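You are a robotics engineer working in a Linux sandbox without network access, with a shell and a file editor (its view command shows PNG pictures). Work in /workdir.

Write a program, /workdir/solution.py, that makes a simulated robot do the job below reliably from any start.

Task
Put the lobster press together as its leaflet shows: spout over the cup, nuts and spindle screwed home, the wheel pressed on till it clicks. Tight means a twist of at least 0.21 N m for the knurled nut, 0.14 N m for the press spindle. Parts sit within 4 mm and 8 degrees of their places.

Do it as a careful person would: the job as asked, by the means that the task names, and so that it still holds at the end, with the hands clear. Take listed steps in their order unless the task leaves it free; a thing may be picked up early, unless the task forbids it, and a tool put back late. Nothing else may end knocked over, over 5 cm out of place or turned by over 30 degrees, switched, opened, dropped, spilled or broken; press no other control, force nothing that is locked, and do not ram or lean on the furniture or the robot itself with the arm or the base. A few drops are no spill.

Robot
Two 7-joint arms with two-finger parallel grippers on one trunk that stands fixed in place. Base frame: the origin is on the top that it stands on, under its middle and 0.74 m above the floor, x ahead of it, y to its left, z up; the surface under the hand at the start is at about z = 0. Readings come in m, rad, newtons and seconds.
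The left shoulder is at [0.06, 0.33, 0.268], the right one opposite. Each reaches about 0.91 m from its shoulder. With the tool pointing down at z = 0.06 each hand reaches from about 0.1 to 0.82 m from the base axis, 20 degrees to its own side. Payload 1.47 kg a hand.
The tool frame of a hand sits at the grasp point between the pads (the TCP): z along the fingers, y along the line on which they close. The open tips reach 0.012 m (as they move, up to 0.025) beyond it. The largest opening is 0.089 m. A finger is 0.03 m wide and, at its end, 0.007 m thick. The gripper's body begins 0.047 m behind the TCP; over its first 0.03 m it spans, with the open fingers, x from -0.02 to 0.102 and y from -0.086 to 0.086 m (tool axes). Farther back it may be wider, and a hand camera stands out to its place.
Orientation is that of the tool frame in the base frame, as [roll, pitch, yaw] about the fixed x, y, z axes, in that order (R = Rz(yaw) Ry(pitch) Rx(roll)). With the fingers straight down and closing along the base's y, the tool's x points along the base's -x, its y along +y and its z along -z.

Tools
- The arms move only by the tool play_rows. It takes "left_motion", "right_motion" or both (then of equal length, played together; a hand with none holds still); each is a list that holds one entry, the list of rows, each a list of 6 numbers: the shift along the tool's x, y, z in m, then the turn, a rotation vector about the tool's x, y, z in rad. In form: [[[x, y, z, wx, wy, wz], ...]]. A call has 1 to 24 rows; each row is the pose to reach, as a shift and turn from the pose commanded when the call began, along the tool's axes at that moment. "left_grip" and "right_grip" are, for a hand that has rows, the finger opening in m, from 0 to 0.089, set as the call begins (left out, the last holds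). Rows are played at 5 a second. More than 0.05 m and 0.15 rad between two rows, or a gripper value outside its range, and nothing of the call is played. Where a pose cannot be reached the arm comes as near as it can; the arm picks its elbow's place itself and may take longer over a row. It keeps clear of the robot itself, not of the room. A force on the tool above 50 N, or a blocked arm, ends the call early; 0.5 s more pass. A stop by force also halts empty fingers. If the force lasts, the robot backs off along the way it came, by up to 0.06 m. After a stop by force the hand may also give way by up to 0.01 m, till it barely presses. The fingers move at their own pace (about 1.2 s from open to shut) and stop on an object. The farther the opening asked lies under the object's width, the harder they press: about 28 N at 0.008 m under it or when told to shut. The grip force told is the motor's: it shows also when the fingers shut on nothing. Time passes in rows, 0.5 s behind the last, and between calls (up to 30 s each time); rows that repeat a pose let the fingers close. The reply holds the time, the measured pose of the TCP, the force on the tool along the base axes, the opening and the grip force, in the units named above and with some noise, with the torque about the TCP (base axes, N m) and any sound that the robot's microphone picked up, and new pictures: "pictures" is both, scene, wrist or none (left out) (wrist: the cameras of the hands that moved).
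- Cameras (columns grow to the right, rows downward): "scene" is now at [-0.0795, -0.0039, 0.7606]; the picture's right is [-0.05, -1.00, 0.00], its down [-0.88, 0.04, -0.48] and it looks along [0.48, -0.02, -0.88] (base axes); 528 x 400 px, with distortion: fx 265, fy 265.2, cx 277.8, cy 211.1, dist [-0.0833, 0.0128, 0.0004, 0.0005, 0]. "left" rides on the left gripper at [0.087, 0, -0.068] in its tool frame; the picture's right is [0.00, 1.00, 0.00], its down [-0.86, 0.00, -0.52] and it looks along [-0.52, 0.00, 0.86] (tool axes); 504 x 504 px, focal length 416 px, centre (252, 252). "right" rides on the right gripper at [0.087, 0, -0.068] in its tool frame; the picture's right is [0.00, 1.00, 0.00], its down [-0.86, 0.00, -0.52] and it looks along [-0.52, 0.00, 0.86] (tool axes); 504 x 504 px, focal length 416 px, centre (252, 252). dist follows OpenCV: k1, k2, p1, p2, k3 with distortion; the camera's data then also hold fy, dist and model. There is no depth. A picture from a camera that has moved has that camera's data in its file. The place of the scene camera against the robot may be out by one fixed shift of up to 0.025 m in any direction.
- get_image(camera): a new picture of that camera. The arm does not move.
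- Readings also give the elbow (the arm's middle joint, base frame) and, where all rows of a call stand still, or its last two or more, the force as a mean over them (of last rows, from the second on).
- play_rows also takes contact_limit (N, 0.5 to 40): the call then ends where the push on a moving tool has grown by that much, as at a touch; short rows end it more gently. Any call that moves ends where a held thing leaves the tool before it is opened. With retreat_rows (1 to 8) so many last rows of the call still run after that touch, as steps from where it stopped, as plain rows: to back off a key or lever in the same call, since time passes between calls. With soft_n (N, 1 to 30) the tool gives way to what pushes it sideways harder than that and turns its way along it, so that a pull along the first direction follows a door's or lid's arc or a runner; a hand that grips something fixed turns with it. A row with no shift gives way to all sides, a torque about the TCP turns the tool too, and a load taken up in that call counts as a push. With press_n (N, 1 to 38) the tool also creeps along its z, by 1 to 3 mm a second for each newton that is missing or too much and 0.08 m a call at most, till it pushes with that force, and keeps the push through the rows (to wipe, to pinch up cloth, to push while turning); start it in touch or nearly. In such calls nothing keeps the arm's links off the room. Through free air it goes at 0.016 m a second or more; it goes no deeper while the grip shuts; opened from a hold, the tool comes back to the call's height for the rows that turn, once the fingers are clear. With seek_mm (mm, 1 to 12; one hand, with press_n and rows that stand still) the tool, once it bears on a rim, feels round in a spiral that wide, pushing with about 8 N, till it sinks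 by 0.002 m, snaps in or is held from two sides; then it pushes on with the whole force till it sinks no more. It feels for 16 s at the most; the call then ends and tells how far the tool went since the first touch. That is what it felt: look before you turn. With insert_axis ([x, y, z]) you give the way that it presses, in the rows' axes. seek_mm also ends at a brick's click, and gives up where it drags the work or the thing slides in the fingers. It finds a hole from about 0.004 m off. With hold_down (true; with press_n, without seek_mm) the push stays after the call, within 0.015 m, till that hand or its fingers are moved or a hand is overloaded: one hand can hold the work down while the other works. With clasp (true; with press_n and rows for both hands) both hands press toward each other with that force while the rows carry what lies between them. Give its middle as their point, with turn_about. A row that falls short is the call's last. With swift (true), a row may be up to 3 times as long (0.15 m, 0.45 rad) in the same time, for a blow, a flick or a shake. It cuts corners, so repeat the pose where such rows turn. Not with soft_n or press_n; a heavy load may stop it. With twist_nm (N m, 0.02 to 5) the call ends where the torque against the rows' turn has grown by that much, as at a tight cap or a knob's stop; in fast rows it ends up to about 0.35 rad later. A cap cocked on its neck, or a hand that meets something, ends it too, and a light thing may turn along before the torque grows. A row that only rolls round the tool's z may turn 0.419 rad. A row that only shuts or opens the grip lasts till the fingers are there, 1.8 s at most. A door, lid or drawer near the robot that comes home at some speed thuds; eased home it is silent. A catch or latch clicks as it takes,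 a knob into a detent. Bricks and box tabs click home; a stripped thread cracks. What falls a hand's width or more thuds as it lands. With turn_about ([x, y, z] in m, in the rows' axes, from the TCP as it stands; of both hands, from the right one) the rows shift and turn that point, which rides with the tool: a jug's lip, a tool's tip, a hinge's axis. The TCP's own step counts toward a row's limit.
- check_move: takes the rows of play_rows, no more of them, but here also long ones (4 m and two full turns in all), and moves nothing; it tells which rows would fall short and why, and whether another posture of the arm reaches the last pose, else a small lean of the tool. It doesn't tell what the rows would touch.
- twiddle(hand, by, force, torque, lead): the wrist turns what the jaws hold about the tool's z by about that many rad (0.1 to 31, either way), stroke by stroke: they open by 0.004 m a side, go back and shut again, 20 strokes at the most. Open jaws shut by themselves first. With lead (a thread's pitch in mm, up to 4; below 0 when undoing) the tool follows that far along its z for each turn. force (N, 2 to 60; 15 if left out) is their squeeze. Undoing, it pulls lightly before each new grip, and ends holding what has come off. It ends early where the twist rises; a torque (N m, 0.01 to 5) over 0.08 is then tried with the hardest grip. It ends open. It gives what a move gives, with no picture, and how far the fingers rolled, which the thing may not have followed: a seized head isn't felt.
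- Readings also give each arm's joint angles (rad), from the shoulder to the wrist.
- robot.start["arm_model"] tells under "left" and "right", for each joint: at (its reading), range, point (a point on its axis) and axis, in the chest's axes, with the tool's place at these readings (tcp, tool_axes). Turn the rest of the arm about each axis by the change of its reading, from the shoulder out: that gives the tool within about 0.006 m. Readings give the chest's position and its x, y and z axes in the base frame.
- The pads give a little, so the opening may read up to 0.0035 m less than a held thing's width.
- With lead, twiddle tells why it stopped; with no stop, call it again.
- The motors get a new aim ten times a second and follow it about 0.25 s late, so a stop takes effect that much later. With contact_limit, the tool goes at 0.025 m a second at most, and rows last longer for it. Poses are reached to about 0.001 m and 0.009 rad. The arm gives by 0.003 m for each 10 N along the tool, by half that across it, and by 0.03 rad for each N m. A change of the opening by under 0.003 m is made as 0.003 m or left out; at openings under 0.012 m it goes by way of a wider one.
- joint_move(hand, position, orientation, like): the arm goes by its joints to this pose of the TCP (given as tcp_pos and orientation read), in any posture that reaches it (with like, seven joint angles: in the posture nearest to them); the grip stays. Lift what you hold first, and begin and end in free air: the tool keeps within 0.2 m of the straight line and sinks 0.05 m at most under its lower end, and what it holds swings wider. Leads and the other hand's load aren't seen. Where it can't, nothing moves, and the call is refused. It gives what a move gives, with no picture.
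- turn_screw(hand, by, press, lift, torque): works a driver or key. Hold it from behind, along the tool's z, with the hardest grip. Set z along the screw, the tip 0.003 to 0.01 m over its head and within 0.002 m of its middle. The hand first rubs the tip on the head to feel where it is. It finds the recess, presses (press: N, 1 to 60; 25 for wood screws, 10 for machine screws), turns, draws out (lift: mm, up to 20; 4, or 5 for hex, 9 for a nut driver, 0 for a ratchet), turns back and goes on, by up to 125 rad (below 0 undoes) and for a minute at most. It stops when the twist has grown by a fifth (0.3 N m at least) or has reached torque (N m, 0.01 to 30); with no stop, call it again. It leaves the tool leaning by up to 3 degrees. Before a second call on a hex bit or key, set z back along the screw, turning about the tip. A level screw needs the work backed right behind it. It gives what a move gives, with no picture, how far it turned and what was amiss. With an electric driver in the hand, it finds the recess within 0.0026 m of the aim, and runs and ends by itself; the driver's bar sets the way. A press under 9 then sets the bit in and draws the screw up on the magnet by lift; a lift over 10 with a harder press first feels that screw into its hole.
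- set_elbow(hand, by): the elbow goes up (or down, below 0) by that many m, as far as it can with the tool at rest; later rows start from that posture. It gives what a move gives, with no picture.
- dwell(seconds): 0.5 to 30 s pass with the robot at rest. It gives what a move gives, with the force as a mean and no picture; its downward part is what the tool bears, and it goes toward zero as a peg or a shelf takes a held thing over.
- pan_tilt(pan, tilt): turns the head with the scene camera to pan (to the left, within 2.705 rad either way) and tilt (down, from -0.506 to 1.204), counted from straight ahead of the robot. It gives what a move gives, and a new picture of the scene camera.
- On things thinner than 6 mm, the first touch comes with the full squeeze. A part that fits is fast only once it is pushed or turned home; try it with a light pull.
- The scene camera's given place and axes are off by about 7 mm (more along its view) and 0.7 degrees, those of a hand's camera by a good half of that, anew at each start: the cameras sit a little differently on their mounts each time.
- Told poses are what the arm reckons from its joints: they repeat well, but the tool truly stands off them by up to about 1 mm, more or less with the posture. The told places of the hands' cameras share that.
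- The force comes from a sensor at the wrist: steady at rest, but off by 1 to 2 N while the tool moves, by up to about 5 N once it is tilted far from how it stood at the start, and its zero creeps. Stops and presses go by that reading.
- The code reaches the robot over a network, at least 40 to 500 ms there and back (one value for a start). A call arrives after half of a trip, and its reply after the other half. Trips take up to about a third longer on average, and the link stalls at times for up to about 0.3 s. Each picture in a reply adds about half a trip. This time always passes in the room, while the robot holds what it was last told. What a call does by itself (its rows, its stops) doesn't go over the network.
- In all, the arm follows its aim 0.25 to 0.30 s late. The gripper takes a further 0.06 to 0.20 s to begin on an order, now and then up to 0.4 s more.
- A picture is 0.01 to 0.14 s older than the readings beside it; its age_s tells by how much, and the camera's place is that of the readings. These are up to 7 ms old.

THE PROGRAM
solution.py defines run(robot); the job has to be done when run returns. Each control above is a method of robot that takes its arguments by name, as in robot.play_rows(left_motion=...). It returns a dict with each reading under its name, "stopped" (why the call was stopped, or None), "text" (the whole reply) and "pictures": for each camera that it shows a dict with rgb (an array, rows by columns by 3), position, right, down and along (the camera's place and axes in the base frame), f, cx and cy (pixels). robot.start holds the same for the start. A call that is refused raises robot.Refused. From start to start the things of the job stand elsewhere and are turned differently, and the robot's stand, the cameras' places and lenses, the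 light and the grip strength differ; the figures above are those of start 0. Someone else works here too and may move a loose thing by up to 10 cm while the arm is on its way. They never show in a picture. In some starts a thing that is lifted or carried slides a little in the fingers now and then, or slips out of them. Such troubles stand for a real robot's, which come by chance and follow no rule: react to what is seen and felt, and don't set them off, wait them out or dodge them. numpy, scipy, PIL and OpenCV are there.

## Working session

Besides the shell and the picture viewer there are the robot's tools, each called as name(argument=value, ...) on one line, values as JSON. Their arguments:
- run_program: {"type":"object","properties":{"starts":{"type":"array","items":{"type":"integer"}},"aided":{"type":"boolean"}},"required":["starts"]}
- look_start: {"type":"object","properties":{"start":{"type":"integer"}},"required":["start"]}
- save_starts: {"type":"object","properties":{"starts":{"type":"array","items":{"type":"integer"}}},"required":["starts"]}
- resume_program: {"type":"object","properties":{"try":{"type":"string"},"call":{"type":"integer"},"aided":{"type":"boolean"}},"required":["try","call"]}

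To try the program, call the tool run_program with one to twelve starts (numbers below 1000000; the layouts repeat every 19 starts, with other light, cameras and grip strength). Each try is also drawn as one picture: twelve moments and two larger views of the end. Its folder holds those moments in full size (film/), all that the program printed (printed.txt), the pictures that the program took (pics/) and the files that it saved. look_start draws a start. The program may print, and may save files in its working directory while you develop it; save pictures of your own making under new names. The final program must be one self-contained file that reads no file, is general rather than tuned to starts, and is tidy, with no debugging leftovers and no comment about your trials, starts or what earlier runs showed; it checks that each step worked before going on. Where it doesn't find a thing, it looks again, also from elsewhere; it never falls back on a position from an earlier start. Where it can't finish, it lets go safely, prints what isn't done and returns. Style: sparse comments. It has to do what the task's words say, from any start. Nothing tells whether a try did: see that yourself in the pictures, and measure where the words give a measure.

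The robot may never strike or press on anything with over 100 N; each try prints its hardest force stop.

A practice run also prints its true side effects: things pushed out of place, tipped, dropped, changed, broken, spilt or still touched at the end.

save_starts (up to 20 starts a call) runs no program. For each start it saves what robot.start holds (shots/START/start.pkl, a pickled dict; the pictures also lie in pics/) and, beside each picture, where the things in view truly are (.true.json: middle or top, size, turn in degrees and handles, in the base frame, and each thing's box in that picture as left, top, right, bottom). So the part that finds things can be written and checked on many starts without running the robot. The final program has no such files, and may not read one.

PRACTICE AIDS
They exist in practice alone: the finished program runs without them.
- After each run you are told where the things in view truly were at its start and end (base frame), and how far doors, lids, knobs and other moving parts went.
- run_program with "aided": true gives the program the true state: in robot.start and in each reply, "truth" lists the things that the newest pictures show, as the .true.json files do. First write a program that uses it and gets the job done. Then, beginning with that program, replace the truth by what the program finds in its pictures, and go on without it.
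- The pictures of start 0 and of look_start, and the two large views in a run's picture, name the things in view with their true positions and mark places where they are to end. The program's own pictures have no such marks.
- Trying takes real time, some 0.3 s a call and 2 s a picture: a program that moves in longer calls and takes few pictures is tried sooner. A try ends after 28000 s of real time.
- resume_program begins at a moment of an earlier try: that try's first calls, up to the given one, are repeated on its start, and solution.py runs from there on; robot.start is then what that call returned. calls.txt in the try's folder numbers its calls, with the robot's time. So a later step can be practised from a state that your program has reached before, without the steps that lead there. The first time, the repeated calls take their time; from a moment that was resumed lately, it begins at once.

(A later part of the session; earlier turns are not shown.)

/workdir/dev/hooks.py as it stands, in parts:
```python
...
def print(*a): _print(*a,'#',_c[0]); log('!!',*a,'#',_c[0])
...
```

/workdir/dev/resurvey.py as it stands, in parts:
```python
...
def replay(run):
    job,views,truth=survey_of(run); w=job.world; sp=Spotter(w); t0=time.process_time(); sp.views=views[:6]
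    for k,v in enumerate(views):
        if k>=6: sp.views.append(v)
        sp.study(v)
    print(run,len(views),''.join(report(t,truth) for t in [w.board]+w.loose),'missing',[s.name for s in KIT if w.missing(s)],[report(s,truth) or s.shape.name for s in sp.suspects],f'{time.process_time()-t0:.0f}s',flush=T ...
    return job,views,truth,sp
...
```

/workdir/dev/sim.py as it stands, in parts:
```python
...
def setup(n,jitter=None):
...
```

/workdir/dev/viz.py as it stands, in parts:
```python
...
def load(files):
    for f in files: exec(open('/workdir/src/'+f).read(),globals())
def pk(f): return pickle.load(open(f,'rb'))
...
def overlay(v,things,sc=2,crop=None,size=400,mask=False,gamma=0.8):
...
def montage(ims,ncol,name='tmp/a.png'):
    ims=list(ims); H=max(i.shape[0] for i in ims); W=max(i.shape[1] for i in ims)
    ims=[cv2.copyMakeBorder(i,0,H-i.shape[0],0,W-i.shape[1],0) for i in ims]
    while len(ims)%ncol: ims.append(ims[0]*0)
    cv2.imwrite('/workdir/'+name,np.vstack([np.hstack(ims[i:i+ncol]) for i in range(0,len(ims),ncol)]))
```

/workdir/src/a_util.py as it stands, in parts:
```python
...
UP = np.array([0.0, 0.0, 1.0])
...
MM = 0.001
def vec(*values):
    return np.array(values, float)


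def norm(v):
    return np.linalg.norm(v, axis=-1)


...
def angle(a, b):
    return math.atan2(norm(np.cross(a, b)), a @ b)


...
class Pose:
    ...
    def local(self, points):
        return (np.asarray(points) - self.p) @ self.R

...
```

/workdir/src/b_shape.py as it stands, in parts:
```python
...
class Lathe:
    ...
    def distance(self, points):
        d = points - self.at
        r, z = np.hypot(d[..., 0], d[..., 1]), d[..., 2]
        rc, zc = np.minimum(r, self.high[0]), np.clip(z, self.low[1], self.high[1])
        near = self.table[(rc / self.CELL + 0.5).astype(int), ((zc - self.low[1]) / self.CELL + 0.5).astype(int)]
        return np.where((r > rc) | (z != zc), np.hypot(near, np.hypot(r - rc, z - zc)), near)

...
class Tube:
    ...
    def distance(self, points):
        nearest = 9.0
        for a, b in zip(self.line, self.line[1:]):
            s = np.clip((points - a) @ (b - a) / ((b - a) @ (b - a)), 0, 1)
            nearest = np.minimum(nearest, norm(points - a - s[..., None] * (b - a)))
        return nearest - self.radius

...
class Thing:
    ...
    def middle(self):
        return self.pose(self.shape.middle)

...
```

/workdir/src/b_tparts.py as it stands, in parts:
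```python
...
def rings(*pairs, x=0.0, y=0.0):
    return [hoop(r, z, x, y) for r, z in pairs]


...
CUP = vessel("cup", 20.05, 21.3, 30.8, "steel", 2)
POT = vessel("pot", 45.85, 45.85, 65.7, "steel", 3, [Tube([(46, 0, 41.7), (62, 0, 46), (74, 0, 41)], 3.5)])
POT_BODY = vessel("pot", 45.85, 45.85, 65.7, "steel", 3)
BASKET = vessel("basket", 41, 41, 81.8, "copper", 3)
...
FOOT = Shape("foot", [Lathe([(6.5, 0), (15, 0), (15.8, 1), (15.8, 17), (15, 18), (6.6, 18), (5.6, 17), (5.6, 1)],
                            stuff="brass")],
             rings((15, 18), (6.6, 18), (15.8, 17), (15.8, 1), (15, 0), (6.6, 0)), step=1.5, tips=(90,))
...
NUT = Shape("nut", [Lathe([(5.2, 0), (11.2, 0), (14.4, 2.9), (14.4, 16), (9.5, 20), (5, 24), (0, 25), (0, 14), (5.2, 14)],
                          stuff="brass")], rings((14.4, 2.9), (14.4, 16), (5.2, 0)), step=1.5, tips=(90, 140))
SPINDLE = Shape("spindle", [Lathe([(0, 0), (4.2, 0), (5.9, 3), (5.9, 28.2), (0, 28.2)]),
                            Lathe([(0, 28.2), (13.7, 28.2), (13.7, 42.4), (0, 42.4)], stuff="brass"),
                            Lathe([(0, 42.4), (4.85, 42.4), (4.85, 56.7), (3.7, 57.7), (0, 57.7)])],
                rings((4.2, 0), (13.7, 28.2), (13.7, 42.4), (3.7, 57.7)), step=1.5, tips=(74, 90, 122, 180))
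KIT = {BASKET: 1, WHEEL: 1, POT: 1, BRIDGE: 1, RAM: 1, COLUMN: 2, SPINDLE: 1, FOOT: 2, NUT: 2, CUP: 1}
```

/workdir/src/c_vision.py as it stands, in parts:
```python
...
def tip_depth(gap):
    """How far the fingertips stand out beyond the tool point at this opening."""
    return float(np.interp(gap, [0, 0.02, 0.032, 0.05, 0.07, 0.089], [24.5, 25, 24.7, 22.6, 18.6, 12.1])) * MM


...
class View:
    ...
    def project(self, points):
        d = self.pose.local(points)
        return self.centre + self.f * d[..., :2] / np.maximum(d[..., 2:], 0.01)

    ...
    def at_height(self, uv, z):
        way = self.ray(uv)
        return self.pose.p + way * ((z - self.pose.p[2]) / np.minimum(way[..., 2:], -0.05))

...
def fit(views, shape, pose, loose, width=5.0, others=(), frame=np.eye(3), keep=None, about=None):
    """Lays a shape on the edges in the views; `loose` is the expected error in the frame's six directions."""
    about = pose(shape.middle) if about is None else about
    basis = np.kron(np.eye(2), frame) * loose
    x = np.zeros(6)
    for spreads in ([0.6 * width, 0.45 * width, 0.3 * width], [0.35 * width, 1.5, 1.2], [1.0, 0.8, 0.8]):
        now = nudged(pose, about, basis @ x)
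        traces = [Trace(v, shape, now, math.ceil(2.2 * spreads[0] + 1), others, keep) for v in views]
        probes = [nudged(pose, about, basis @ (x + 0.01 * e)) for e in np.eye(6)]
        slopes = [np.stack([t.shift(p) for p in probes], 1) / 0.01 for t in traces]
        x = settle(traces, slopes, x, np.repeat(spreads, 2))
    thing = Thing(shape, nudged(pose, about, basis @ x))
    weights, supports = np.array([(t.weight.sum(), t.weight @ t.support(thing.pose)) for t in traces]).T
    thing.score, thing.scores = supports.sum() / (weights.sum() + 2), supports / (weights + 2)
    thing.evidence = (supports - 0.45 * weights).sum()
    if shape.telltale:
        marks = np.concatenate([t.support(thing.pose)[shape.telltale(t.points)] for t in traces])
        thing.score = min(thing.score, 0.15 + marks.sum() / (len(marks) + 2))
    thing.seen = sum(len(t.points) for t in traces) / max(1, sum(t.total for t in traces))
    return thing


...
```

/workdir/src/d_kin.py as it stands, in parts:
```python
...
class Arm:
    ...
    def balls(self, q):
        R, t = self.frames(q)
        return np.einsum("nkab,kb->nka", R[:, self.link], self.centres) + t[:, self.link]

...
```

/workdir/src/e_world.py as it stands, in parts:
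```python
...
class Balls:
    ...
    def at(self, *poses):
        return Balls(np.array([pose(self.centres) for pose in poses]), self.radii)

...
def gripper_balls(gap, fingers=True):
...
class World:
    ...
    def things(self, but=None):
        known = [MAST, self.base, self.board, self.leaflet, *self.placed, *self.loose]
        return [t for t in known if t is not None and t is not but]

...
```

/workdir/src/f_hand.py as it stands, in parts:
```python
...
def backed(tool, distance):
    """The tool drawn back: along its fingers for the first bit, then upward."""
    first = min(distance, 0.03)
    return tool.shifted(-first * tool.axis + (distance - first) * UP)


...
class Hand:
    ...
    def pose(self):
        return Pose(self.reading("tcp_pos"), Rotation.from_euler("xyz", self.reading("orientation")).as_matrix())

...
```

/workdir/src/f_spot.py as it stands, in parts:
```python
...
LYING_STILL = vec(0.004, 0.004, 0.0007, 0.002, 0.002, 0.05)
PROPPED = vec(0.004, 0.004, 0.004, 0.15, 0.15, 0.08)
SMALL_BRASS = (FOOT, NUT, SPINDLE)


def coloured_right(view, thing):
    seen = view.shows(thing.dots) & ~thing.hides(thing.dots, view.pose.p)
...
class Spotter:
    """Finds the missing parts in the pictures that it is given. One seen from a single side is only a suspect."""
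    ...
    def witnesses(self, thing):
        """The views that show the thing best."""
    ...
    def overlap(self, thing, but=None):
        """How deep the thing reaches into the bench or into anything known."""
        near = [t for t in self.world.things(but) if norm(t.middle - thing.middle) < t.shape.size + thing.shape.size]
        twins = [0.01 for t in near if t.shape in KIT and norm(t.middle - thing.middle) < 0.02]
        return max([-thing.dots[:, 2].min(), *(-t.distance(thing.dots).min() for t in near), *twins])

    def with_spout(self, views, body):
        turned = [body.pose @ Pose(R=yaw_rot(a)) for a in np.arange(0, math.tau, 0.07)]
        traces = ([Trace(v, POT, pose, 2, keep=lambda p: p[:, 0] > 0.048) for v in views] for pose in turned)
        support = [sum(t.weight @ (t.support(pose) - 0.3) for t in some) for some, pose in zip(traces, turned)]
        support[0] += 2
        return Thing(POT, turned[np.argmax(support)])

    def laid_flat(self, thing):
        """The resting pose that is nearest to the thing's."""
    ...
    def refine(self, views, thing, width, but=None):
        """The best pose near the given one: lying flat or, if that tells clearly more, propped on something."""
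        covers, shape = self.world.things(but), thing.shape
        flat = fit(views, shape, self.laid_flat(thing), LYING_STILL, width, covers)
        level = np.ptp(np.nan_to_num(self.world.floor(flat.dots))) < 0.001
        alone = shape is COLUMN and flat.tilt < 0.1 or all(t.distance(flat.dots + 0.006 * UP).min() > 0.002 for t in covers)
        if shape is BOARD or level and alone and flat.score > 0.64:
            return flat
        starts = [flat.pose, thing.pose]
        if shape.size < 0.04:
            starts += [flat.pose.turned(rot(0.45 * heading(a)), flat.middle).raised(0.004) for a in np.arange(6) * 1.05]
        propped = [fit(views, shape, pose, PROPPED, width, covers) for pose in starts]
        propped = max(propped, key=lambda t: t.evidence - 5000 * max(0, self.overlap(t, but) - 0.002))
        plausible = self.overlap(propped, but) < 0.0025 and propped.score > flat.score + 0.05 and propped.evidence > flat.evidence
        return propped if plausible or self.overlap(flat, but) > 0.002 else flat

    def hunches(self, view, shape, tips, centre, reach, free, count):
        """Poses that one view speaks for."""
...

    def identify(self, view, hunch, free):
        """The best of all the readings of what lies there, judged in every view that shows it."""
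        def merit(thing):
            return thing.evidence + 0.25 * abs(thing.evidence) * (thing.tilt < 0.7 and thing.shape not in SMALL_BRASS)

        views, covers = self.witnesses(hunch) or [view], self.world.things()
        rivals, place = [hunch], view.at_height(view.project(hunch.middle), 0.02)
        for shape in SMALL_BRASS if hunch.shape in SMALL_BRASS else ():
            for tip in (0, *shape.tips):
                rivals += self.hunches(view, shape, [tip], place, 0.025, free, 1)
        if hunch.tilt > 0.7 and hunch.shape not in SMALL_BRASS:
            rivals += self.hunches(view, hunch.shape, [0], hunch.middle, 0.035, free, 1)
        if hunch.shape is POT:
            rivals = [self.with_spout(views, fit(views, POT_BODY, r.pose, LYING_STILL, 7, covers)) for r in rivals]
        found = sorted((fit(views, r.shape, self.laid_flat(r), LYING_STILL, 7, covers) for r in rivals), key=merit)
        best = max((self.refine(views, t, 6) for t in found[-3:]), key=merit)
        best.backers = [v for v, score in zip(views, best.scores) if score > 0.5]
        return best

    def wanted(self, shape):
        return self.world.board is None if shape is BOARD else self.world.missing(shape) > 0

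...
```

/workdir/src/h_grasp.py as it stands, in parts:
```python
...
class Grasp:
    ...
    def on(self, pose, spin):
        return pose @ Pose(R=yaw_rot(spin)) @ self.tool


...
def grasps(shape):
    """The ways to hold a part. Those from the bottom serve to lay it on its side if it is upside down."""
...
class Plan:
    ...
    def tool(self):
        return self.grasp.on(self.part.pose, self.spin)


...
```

```bash
cd /workdir && cat > tmp/t21.py <<'E'
import sys; args=sys.argv[1:]; sys.argv=sys.argv[:1]
exec(open('dev/resurvey.py').read())
run,name=args[:2]; S={s.name:s for s in KIT}
_id=Spotter.identify; _rf=Spotter.refine; on=[False]; ims=[]
def rf(self,views,thing,*a,**k):
    r=_rf(self,views,thing,*a,**k)
    if on[0]: print('     refine',thing.shape.name,round(math.degrees(thing.tilt)),round(thing.score,2),round(thing.evidence),'->',round(math.degrees(r.tilt)),(r.middle*1000).round(),round(r.score,2),round(r.evidence),len(views))
    return r
def ident(self,view,hunch,free):
    on[0]=norm(hunch.middle[:2]-vec(*map(float,args[2:4])))<0.03
    if on[0]: print('  view',view.n,hunch.shape.name,round(math.degrees(hunch.tilt)),round(hunch.score,2))
    r=_id(self,view,hunch,free)
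    if on[0]: ims.extend(overlay(v,[r],crop=r,size=250) for v in self.witnesses(hunch))
    return r
Spotter.identify=ident; Spotter.refine=rf
replay(run); pickle.dump(ims,open(args[4],'wb'))
E
(python tmp/t21.py 021_start1 nut 0.328 -0.04 tmp/b1.pkl > tmp/o1.txt 2>&1 &  python tmp/t21.py 021_start8 spindle 0.188 0.074 tmp/b2.pkl > tmp/o2.txt 2>&1; wait); cat tmp/o1.txt tmp/o2.txt; python - <<'E'
import sys,numpy as np,cv2; exec(open('dev/viz.py').read()); montage(pk('tmp/b1.pkl')[-4:]+pk('tmp/b2.pkl')[-4:],4)
E
```

```text
  view 2 spindle 180 0.5
     refine nut 140 0.45 0 -> 165 [328. -37.  14.] 0.49 11 4
     refine foot 0 0.48 12 -> 12 [328. -40.   8.] 0.52 27 4
     refine nut 90 0.52 14 -> 91 [328. -35.  16.] 0.54 17 4
  view 2 nut 0 0.66
     refine nut 140 0.45 1 -> 164 [328. -37.  14.] 0.49 11 4
     refine foot 0 0.48 12 -> 12 [328. -40.   8.] 0.52 28 4
     refine nut 90 0.52 14 -> 91 [328. -35.  16.] 0.54 17 4
  view 3 spindle 122 0.48
     refine nut 90 0.48 7 -> 59 [331. -37.  17.] 0.58 26 4
     refine foot 0 0.48 12 -> 12 [328. -40.   8.] 0.52 28 4
     refine nut 140 0.59 34 -> 150 [328. -40.  12.] 0.65 49 4
021_start1 10 nut 0.65 BAD tilt 150/33 [-0.1  3.8  5.8] knurled nut;  missing [] [] 48s
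  view 1 spindle 180 0.7
     refine nut 0 0.34 -21 -> 11 [189.  73.  25.] 0.45 1 4
     refine spindle 180 0.45 0 -> 175 [187.  75.  41.] 0.56 31 4
     refine spindle 180 0.45 0 -> 175 [187.  75.  41.] 0.56 31 4
021_start8 9 pot 0.61; spindle 0.56 BAD tilt 175/0 [  0.8  -0.7 -12. ] press spindle; wheel 0.61;  missing [] [] 40s
```

View /workdir/tmp/a.png

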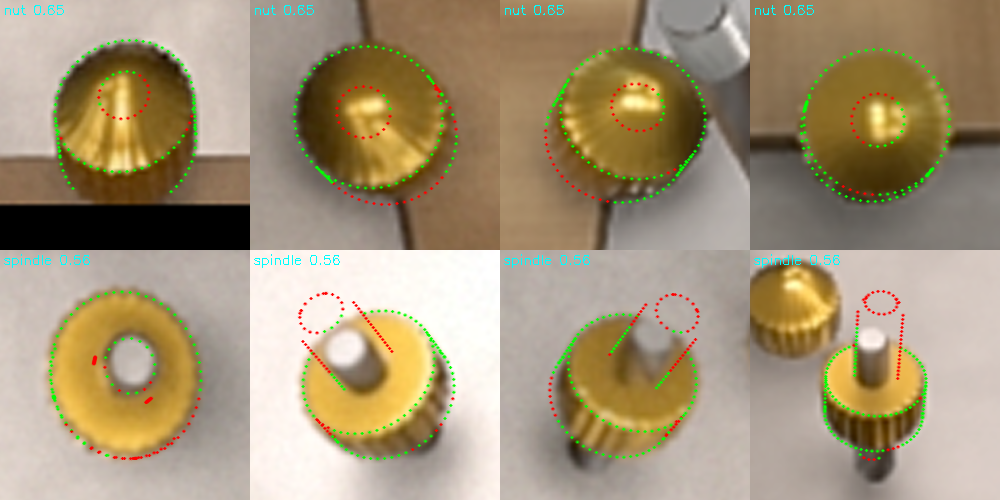

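```bash
cd /workdir && cat > dev/ed.py <<'E'
def sub(f,a,b,n=1):
    s=open(f).read(); assert s.count(a)>=1,(f,a); open(f,'w').write(s.replace(a,b) if n==0 else s.replace(a,b,n))
def between(f,a,b,new):
    s=open(f).read(); i=s.index(a); j=s.index(b,i) if b else len(s); open(f,'w').write(s[:i]+new+s[j:])
A,B,T,C,D,W,F,S,G,H,J=['/workdir/src/'+n+'.py' for n in 'a_util b_shape b_tparts c_vision d_kin e_world f_hand f_spot g_eyes h_grasp j_job'.split()]
E
python - <<'E'
exec(open('dev/ed.py').read())
sub(S,'SMALL_BRASS = (FOOT, NUT, SPINDLE)\n','''SMALL_BRASS = (FOOT, NUT, SPINDLE)
# Flipped about this height (mm), a part looks much the same.
WAISTS = {NUT: 9.5, SPINDLE: 35.3, CUP: 15.4, POT: 32.8, BASKET: 41}
''')
between(S,'    def identify(','    def wanted(','''    def identify(self, view, hunch, free):
        """The best of all the readings of what lies there, judged in every view that shows it."""
        def merit(thing):
            return thing.evidence + 0.25 * abs(thing.evidence) * (thing.tilt < 0.7 and thing.shape not in SMALL_BRASS)

        views, covers = self.witnesses(hunch) or [view], self.world.things()
        rivals, place = [hunch], view.at_height(view.project(hunch.middle), 0.02)
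        if hunch.shape is POT:
            rivals = [self.with_spout(views, fit(views, POT_BODY, hunch.pose, LYING_STILL, 7, covers))]
        for shape in SMALL_BRASS if hunch.shape in SMALL_BRASS else ():
            for tip in (0, *shape.tips):
                rivals += self.hunches(view, shape, [tip], place, 0.025, free, 1)
        found = sorted((fit(views, r.shape, self.laid_flat(r), LYING_STILL, 7, covers) for r in rivals), key=merit)
        best = max((self.refine(views, t, 6) for t in found[-3:]), key=merit)
        if best.shape in WAISTS and (best.tilt > 0.7 or best.score < 0.64):
            twin = Thing(best.shape, best.pose @ Pose(2 * MM * WAISTS[best.shape] * UP, np.diag([1.0, -1, -1])))
            best = max(best, self.refine(views, self.with_spout(views, twin) if twin.shape is POT else twin, 6), key=merit)
        best.backers = [v for v, score in zip(views, best.scores) if score > 0.5]
        return best

''')
sub(S,'''        propped = max(propped, key=lambda t: t.evidence - 5000 * max(0, self.overlap(t, but) - 0.002))
        plausible = self.overlap(propped, but) < 0.0025 and''','''        propped = max(propped, key=lambda t: t.evidence - 5000 * max(0, abs(self.overlap(t, but) + 0.001) - 0.003))
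        plausible = -0.0045 < self.overlap(propped, but) < 0.0025 and''')
sub(S,'''"""How deep the thing reaches into the bench or into anything known."""''','''"""How deep the thing reaches into the bench or into anything known; below zero if it floats."""''')
sub(C,'''        thing.score = min(thing.score, 0.15 + marks.sum() / (len(marks) + 2))
''','''        if len(marks) > 5:
            thing.score = min(thing.score, 0.15 + marks.sum() / (len(marks) + 2))
''')
sub(T,'''rings((14.4, 2.9), (14.4, 16), (5.2, 0)), step=1.5, tips=(90, 140))''','''rings((14.4, 2.9), (14.4, 16), (5.2, 0)), step=1.5, tips=(90, 140),
            telltale=lambda points: (norm(points[:, :2]) < 0.006) & (points[:, 2] < 0.001))''')
E
(python tmp/t21.py 021_start1 nut 0.328 -0.04 tmp/b1.pkl > tmp/o1.txt 2>&1 &  python tmp/t21.py 021_start8 spindle 0.188 0.074 tmp/b2.pkl > tmp/o2.txt 2>&1; wait); cat tmp/o1.txt tmp/o2.txt
```

```text
  view 2 spindle 180 0.5
     refine nut 140 0.41 0 -> 165 [328. -37.  14.] 0.36 11 4
     refine foot 0 0.48 12 -> 12 [328. -40.   8.] 0.52 27 4
     refine nut 90 0.52 14 -> 91 [328. -35.  16.] 0.54 17 4
  view 2 nut 0 0.66
     refine nut 140 0.38 1 -> 164 [328. -37.  14.] 0.36 11 4
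     refine foot 0 0.48 12 -> 12 [328. -40.   8.] 0.52 28 4
     refine nut 90 0.52 14 -> 91 [328. -35.  16.] 0.54 17 4
  view 3 spindle 122 0.48
     refine spindle 122 0.39 -17 -> 138 [333. -37.  20.] 0.44 -2 4
     refine nut 90 0.38 7 -> 59 [331. -37.  17.] 0.58 26 4
     refine foot 0 0.48 12 -> 12 [328. -40.   8.] 0.52 28 4
  view 3 nut 140 0.47
     refine nut 90 0.38 4 -> 73 [330. -35.  17.] 0.56 22 4
     refine foot 0 0.48 12 -> 12 [328. -40.   8.] 0.52 28 4
     refine nut 140 0.49 24 -> 149 [328. -40.  12.] 0.4 49 4
Traceback (most recent call last):
  File "/workdir/tmp/t21.py", line 16, in <module>
    replay(run); pickle.dump(ims,open(args[4],'wb'))
    ~~~~~~^^^^^
  File "<string>", line 23, in replay
  File "/workdir/src/f_spot.py", line 162, in study
    found = self.identify(view, hunch, free)
  File "/workdir/tmp/t21.py", line 12, in ident
    r=_id(self,view,hunch,free)
  File "/workdir/src/f_spot.py", line 146, in identify
    best = max(best, self.refine(views, self.with_spout(views, twin) if twin.shape is POT else twin, 6), key=merit)
                     ~~~~~~~~~~~^^^^^^^^^^^^^^^^^^^^^^^^^^^^^^^^^^^^^^^^^^^^^^^^^^^^^^^^^^^^^^^^^^^^^^^
  File "/workdir/tmp/t21.py", line 7, in rf
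    if on[0]: print('     refine',thing.shape.name,round(math.degrees(thing.tilt)),round(thing.score,2),round(thing.evidence),'->',round(math.degrees(r.tilt)),(r.middle*1000).round(),round(r.score,2),round(r.evidence),len(views))
                                                                                                              ^^^^^^^^^^^^^^
AttributeError: 'Thing' object has no attribute 'evidence'
  view 1 spindle 180 0.7
     refine nut 0 0.34 -21 -> 0 [191.  72.  12.] 0.34 -21 4
     refine spindle 180 0.45 0 -> 180 [188.  74.  30.] 0.45 1 4
     refine spindle 180 0.45 0 -> 177 [189.  74.  30.] 0.5 14 4
Traceback (most recent call last):
  File "/workdir/tmp/t21.py", line 16, in <module>
    replay(run); pickle.dump(ims,open(args[4],'wb'))
    ~~~~~~^^^^^
  File "<string>", line 23, in replay
  File "/workdir/src/f_spot.py", line 162, in study
    found = self.identify(view, hunch, free)
  File "/workdir/tmp/t21.py", line 12, in ident
    r=_id(self,view,hunch,free)
  File "/workdir/src/f_spot.py", line 146, in identify
    best = max(best, self.refine(views, self.with_spout(views, twin) if twin.shape is POT else twin, 6), key=merit)
                     ~~~~~~~~~~~^^^^^^^^^^^^^^^^^^^^^^^^^^^^^^^^^^^^^^^^^^^^^^^^^^^^^^^^^^^^^^^^^^^^^^^
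  File "/workdir/tmp/t21.py", line 7, in rf
    if on[0]: print('     refine',thing.shape.name,round(math.degrees(thing.tilt)),round(thing.score,2),round(thing.evidence),'->',round(math.degrees(r.tilt)),(r.middle*1000).round(),round(r.score,2),round(r.evidence),len(views))
                                                                                                              ^^^^^^^^^^^^^^
AttributeError: 'Thing' object has no attribute 'evidence'
```

```bash
cd /workdir && sed -i 's/round(thing.evidence),/round(getattr(thing,"evidence",0)),/' tmp/t21.py; (python tmp/t21.py 021_start1 nut 0.328 -0.04 tmp/b1.pkl > tmp/o1.txt 2>&1 &  python tmp/t21.py 021_start8 spindle 0.188 0.074 tmp/b2.pkl > tmp/o2.txt 2>&1; wait); tail -n 5 tmp/o1.txt tmp/o2.txt; cat > tmp/t22.py <<'E'
import sys; args=sys.argv[1:]; sys.argv=sys.argv[:1]
exec(open('dev/sim.py').read())
job,_=setup(2); w=job.world; P=job.planner
p=next(t for t in w.loose if t.shape is NUT and w.base.pose.local(t.middle)[0]>0.05)
print('leaflet',w.base.pose.local(w.leaflet.pose.p),w.leaflet.pose.yaw)
for g in grasps(NUT):
    if angle(g.tool.axis,-UP)>1.2: continue
    op=g.width+0.0064; balls=gripper_balls(op); sink=tip_depth(g.width)-tip_depth(op); best=None
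    for s in g.spins:
        t=g.on(p.pose,s); B=balls.at(*(backed(t,d) for d in (-sink,0.015,0.03,0.06,0.1)))
        r={th.shape.name:(th.distance(B.centres)-B.radii).min() for th in w.things(p) if norm(th.middle-p.middle)<0.4}
        k=min(r,key=r.get)
        if best is None or r[k]>best[0]: best=(r[k],k,s,sorted((round(v*1000,1),n) for n,v in r.items())[:3])
    if best[0]>-0.004: print(round(g.cost,2),round(angle(g.tool.axis,-UP),2),round(best[2],2),best[3])
E
python tmp/t22.py | sed 's/np.float64//g'
```

```text
==> tmp/o1.txt <==
     refine nut 90 0.38 4 -> 73 [330. -35.  17.] 0.56 22 4
     refine foot 0 0.48 12 -> 12 [328. -40.   8.] 0.52 28 4
     refine nut 140 0.49 24 -> 149 [328. -40.  12.] 0.4 49 4
     refine nut 31 0.0 0 -> 31 [328. -37.  17.] 0.73 57 4
021_start1 10  missing [] [] 52s

==> tmp/o2.txt <==
     refine nut 0 0.34 -21 -> 0 [191.  72.  12.] 0.34 -21 4
     refine spindle 180 0.45 0 -> 180 [188.  74.  30.] 0.45 1 4
     refine spindle 180 0.45 0 -> 177 [189.  74.  30.] 0.5 14 4
     refine spindle 3 0.0 0 -> 0 [187.  74.  29.] 0.71 71 4
021_start8 9 pot 0.61; wheel 0.61;  missing [] [] 45s
leaflet [ 0.13246737 -0.05048876  0.        ] 0.02063698449187625
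0.0 0.0 5.93 [((-0.1), 'base'), ((7.9), 'foot'), ((26.8), 'leaflet')]
0.7 0.0 5.93 [((-0.1), 'base'), ((9.1), 'foot'), ((28.8), 'leaflet')]
1.22 0.35 5.59 [((-1.0), 'base'), ((5.7), 'foot'), ((20.1), 'leaflet')]
1.22 0.35 2.44 [((-1.0), 'base'), ((5.7), 'foot'), ((20.1), 'leaflet')]
1.52 0.6 4.89 [((-3.5), 'base'), ((14.4), 'leaflet'), ((15.0), 'foot')]
1.52 0.6 2.09 [((-3.4), 'base'), ((8.3), 'foot'), ((24.5), 'leaflet')]
1.72 0.35 0.35 [((-0.3), 'base'), ((0.2), 'leaflet'), ((10.7), 'foot')]
1.76 0.8 4.54 [((-3.7), 'base'), ((-0.4), 'leaflet'), ((19.1), 'foot')]
1.76 0.8 5.06 [((-3.6), 'base'), ((-3.5), 'leaflet'), ((8.9), 'foot')]
1.92 0.35 5.41 [((-0.5), 'base'), ((6.6), 'foot'), ((23.9), 'leaflet')]
1.92 0.35 2.27 [((-0.5), 'base'), ((6.6), 'foot'), ((23.9), 'leaflet')]
2.22 0.6 4.71 [((-1.9), 'base'), ((11.5), 'leaflet'), ((21.8), 'foot')]
2.22 0.6 0.87 [((-1.2), 'base'), ((3.5), 'leaflet'), ((9.7), 'foot')]
2.42 0.35 4.71 [((-1.9), 'base'), ((13.1), 'leaflet'), ((26.5), 'foot')]
2.42 0.35 0.35 [((1.0), 'base'), ((2.1), 'leaflet'), ((11.1), 'foot')]
2.46 0.8 4.54 [((-1.9), 'base'), ((1.6), 'leaflet'), ((22.1), 'foot')]
2.46 0.8 5.06 [((-1.8), 'leaflet'), ((-1.3), 'base'), ((10.8), 'foot')]
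2.62 0.35 4.36 [((-3.8), 'base'), ((2.6), 'leaflet'), ((27.1), 'foot')]
2.62 0.35 0.7 [((2.1), 'base'), ((2.5), 'leaflet'), ((17.3), 'foot')]
2.7 1.0 4.71 [((-1.9), 'base'), ((2.9), 'leaflet'), ((28.5), 'foot')]
2.7 1.0 1.57 [((-1.9), 'base'), ((2.9), 'leaflet'), ((28.5), 'foot')]
2.72 0.6 1.92 [((-2.3), 'base'), ((0.9), 'leaflet'), ((8.1), 'foot')]
2.72 0.6 5.41 [((-1.4), 'base'), ((-1.4), 'leaflet'), ((5.9), 'foot')]
2.96 0.8 4.54 [((-4.0), 'base'), ((-2.4), 'leaflet'), ((27.2), 'foot')]
2.96 0.8 1.4 [((-4.0), 'base'), ((-2.4), 'leaflet'), ((27.2), 'foot')]
3.32 0.35 4.36 [((-1.8), 'base'), ((5.0), 'leaflet'), ((28.3), 'foot')]
3.32 0.35 0.7 [((3.0), 'base'), ((4.5), 'leaflet'), ((18.3), 'foot')]
3.62 0.6 1.92 [((-3.5), 'leaflet'), ((-1.6), 'base'), ((2.0), 'foot')]
3.62 0.6 5.06 [((-3.5), 'leaflet'), ((-1.6), 'base'), ((2.0), 'foot')]
```

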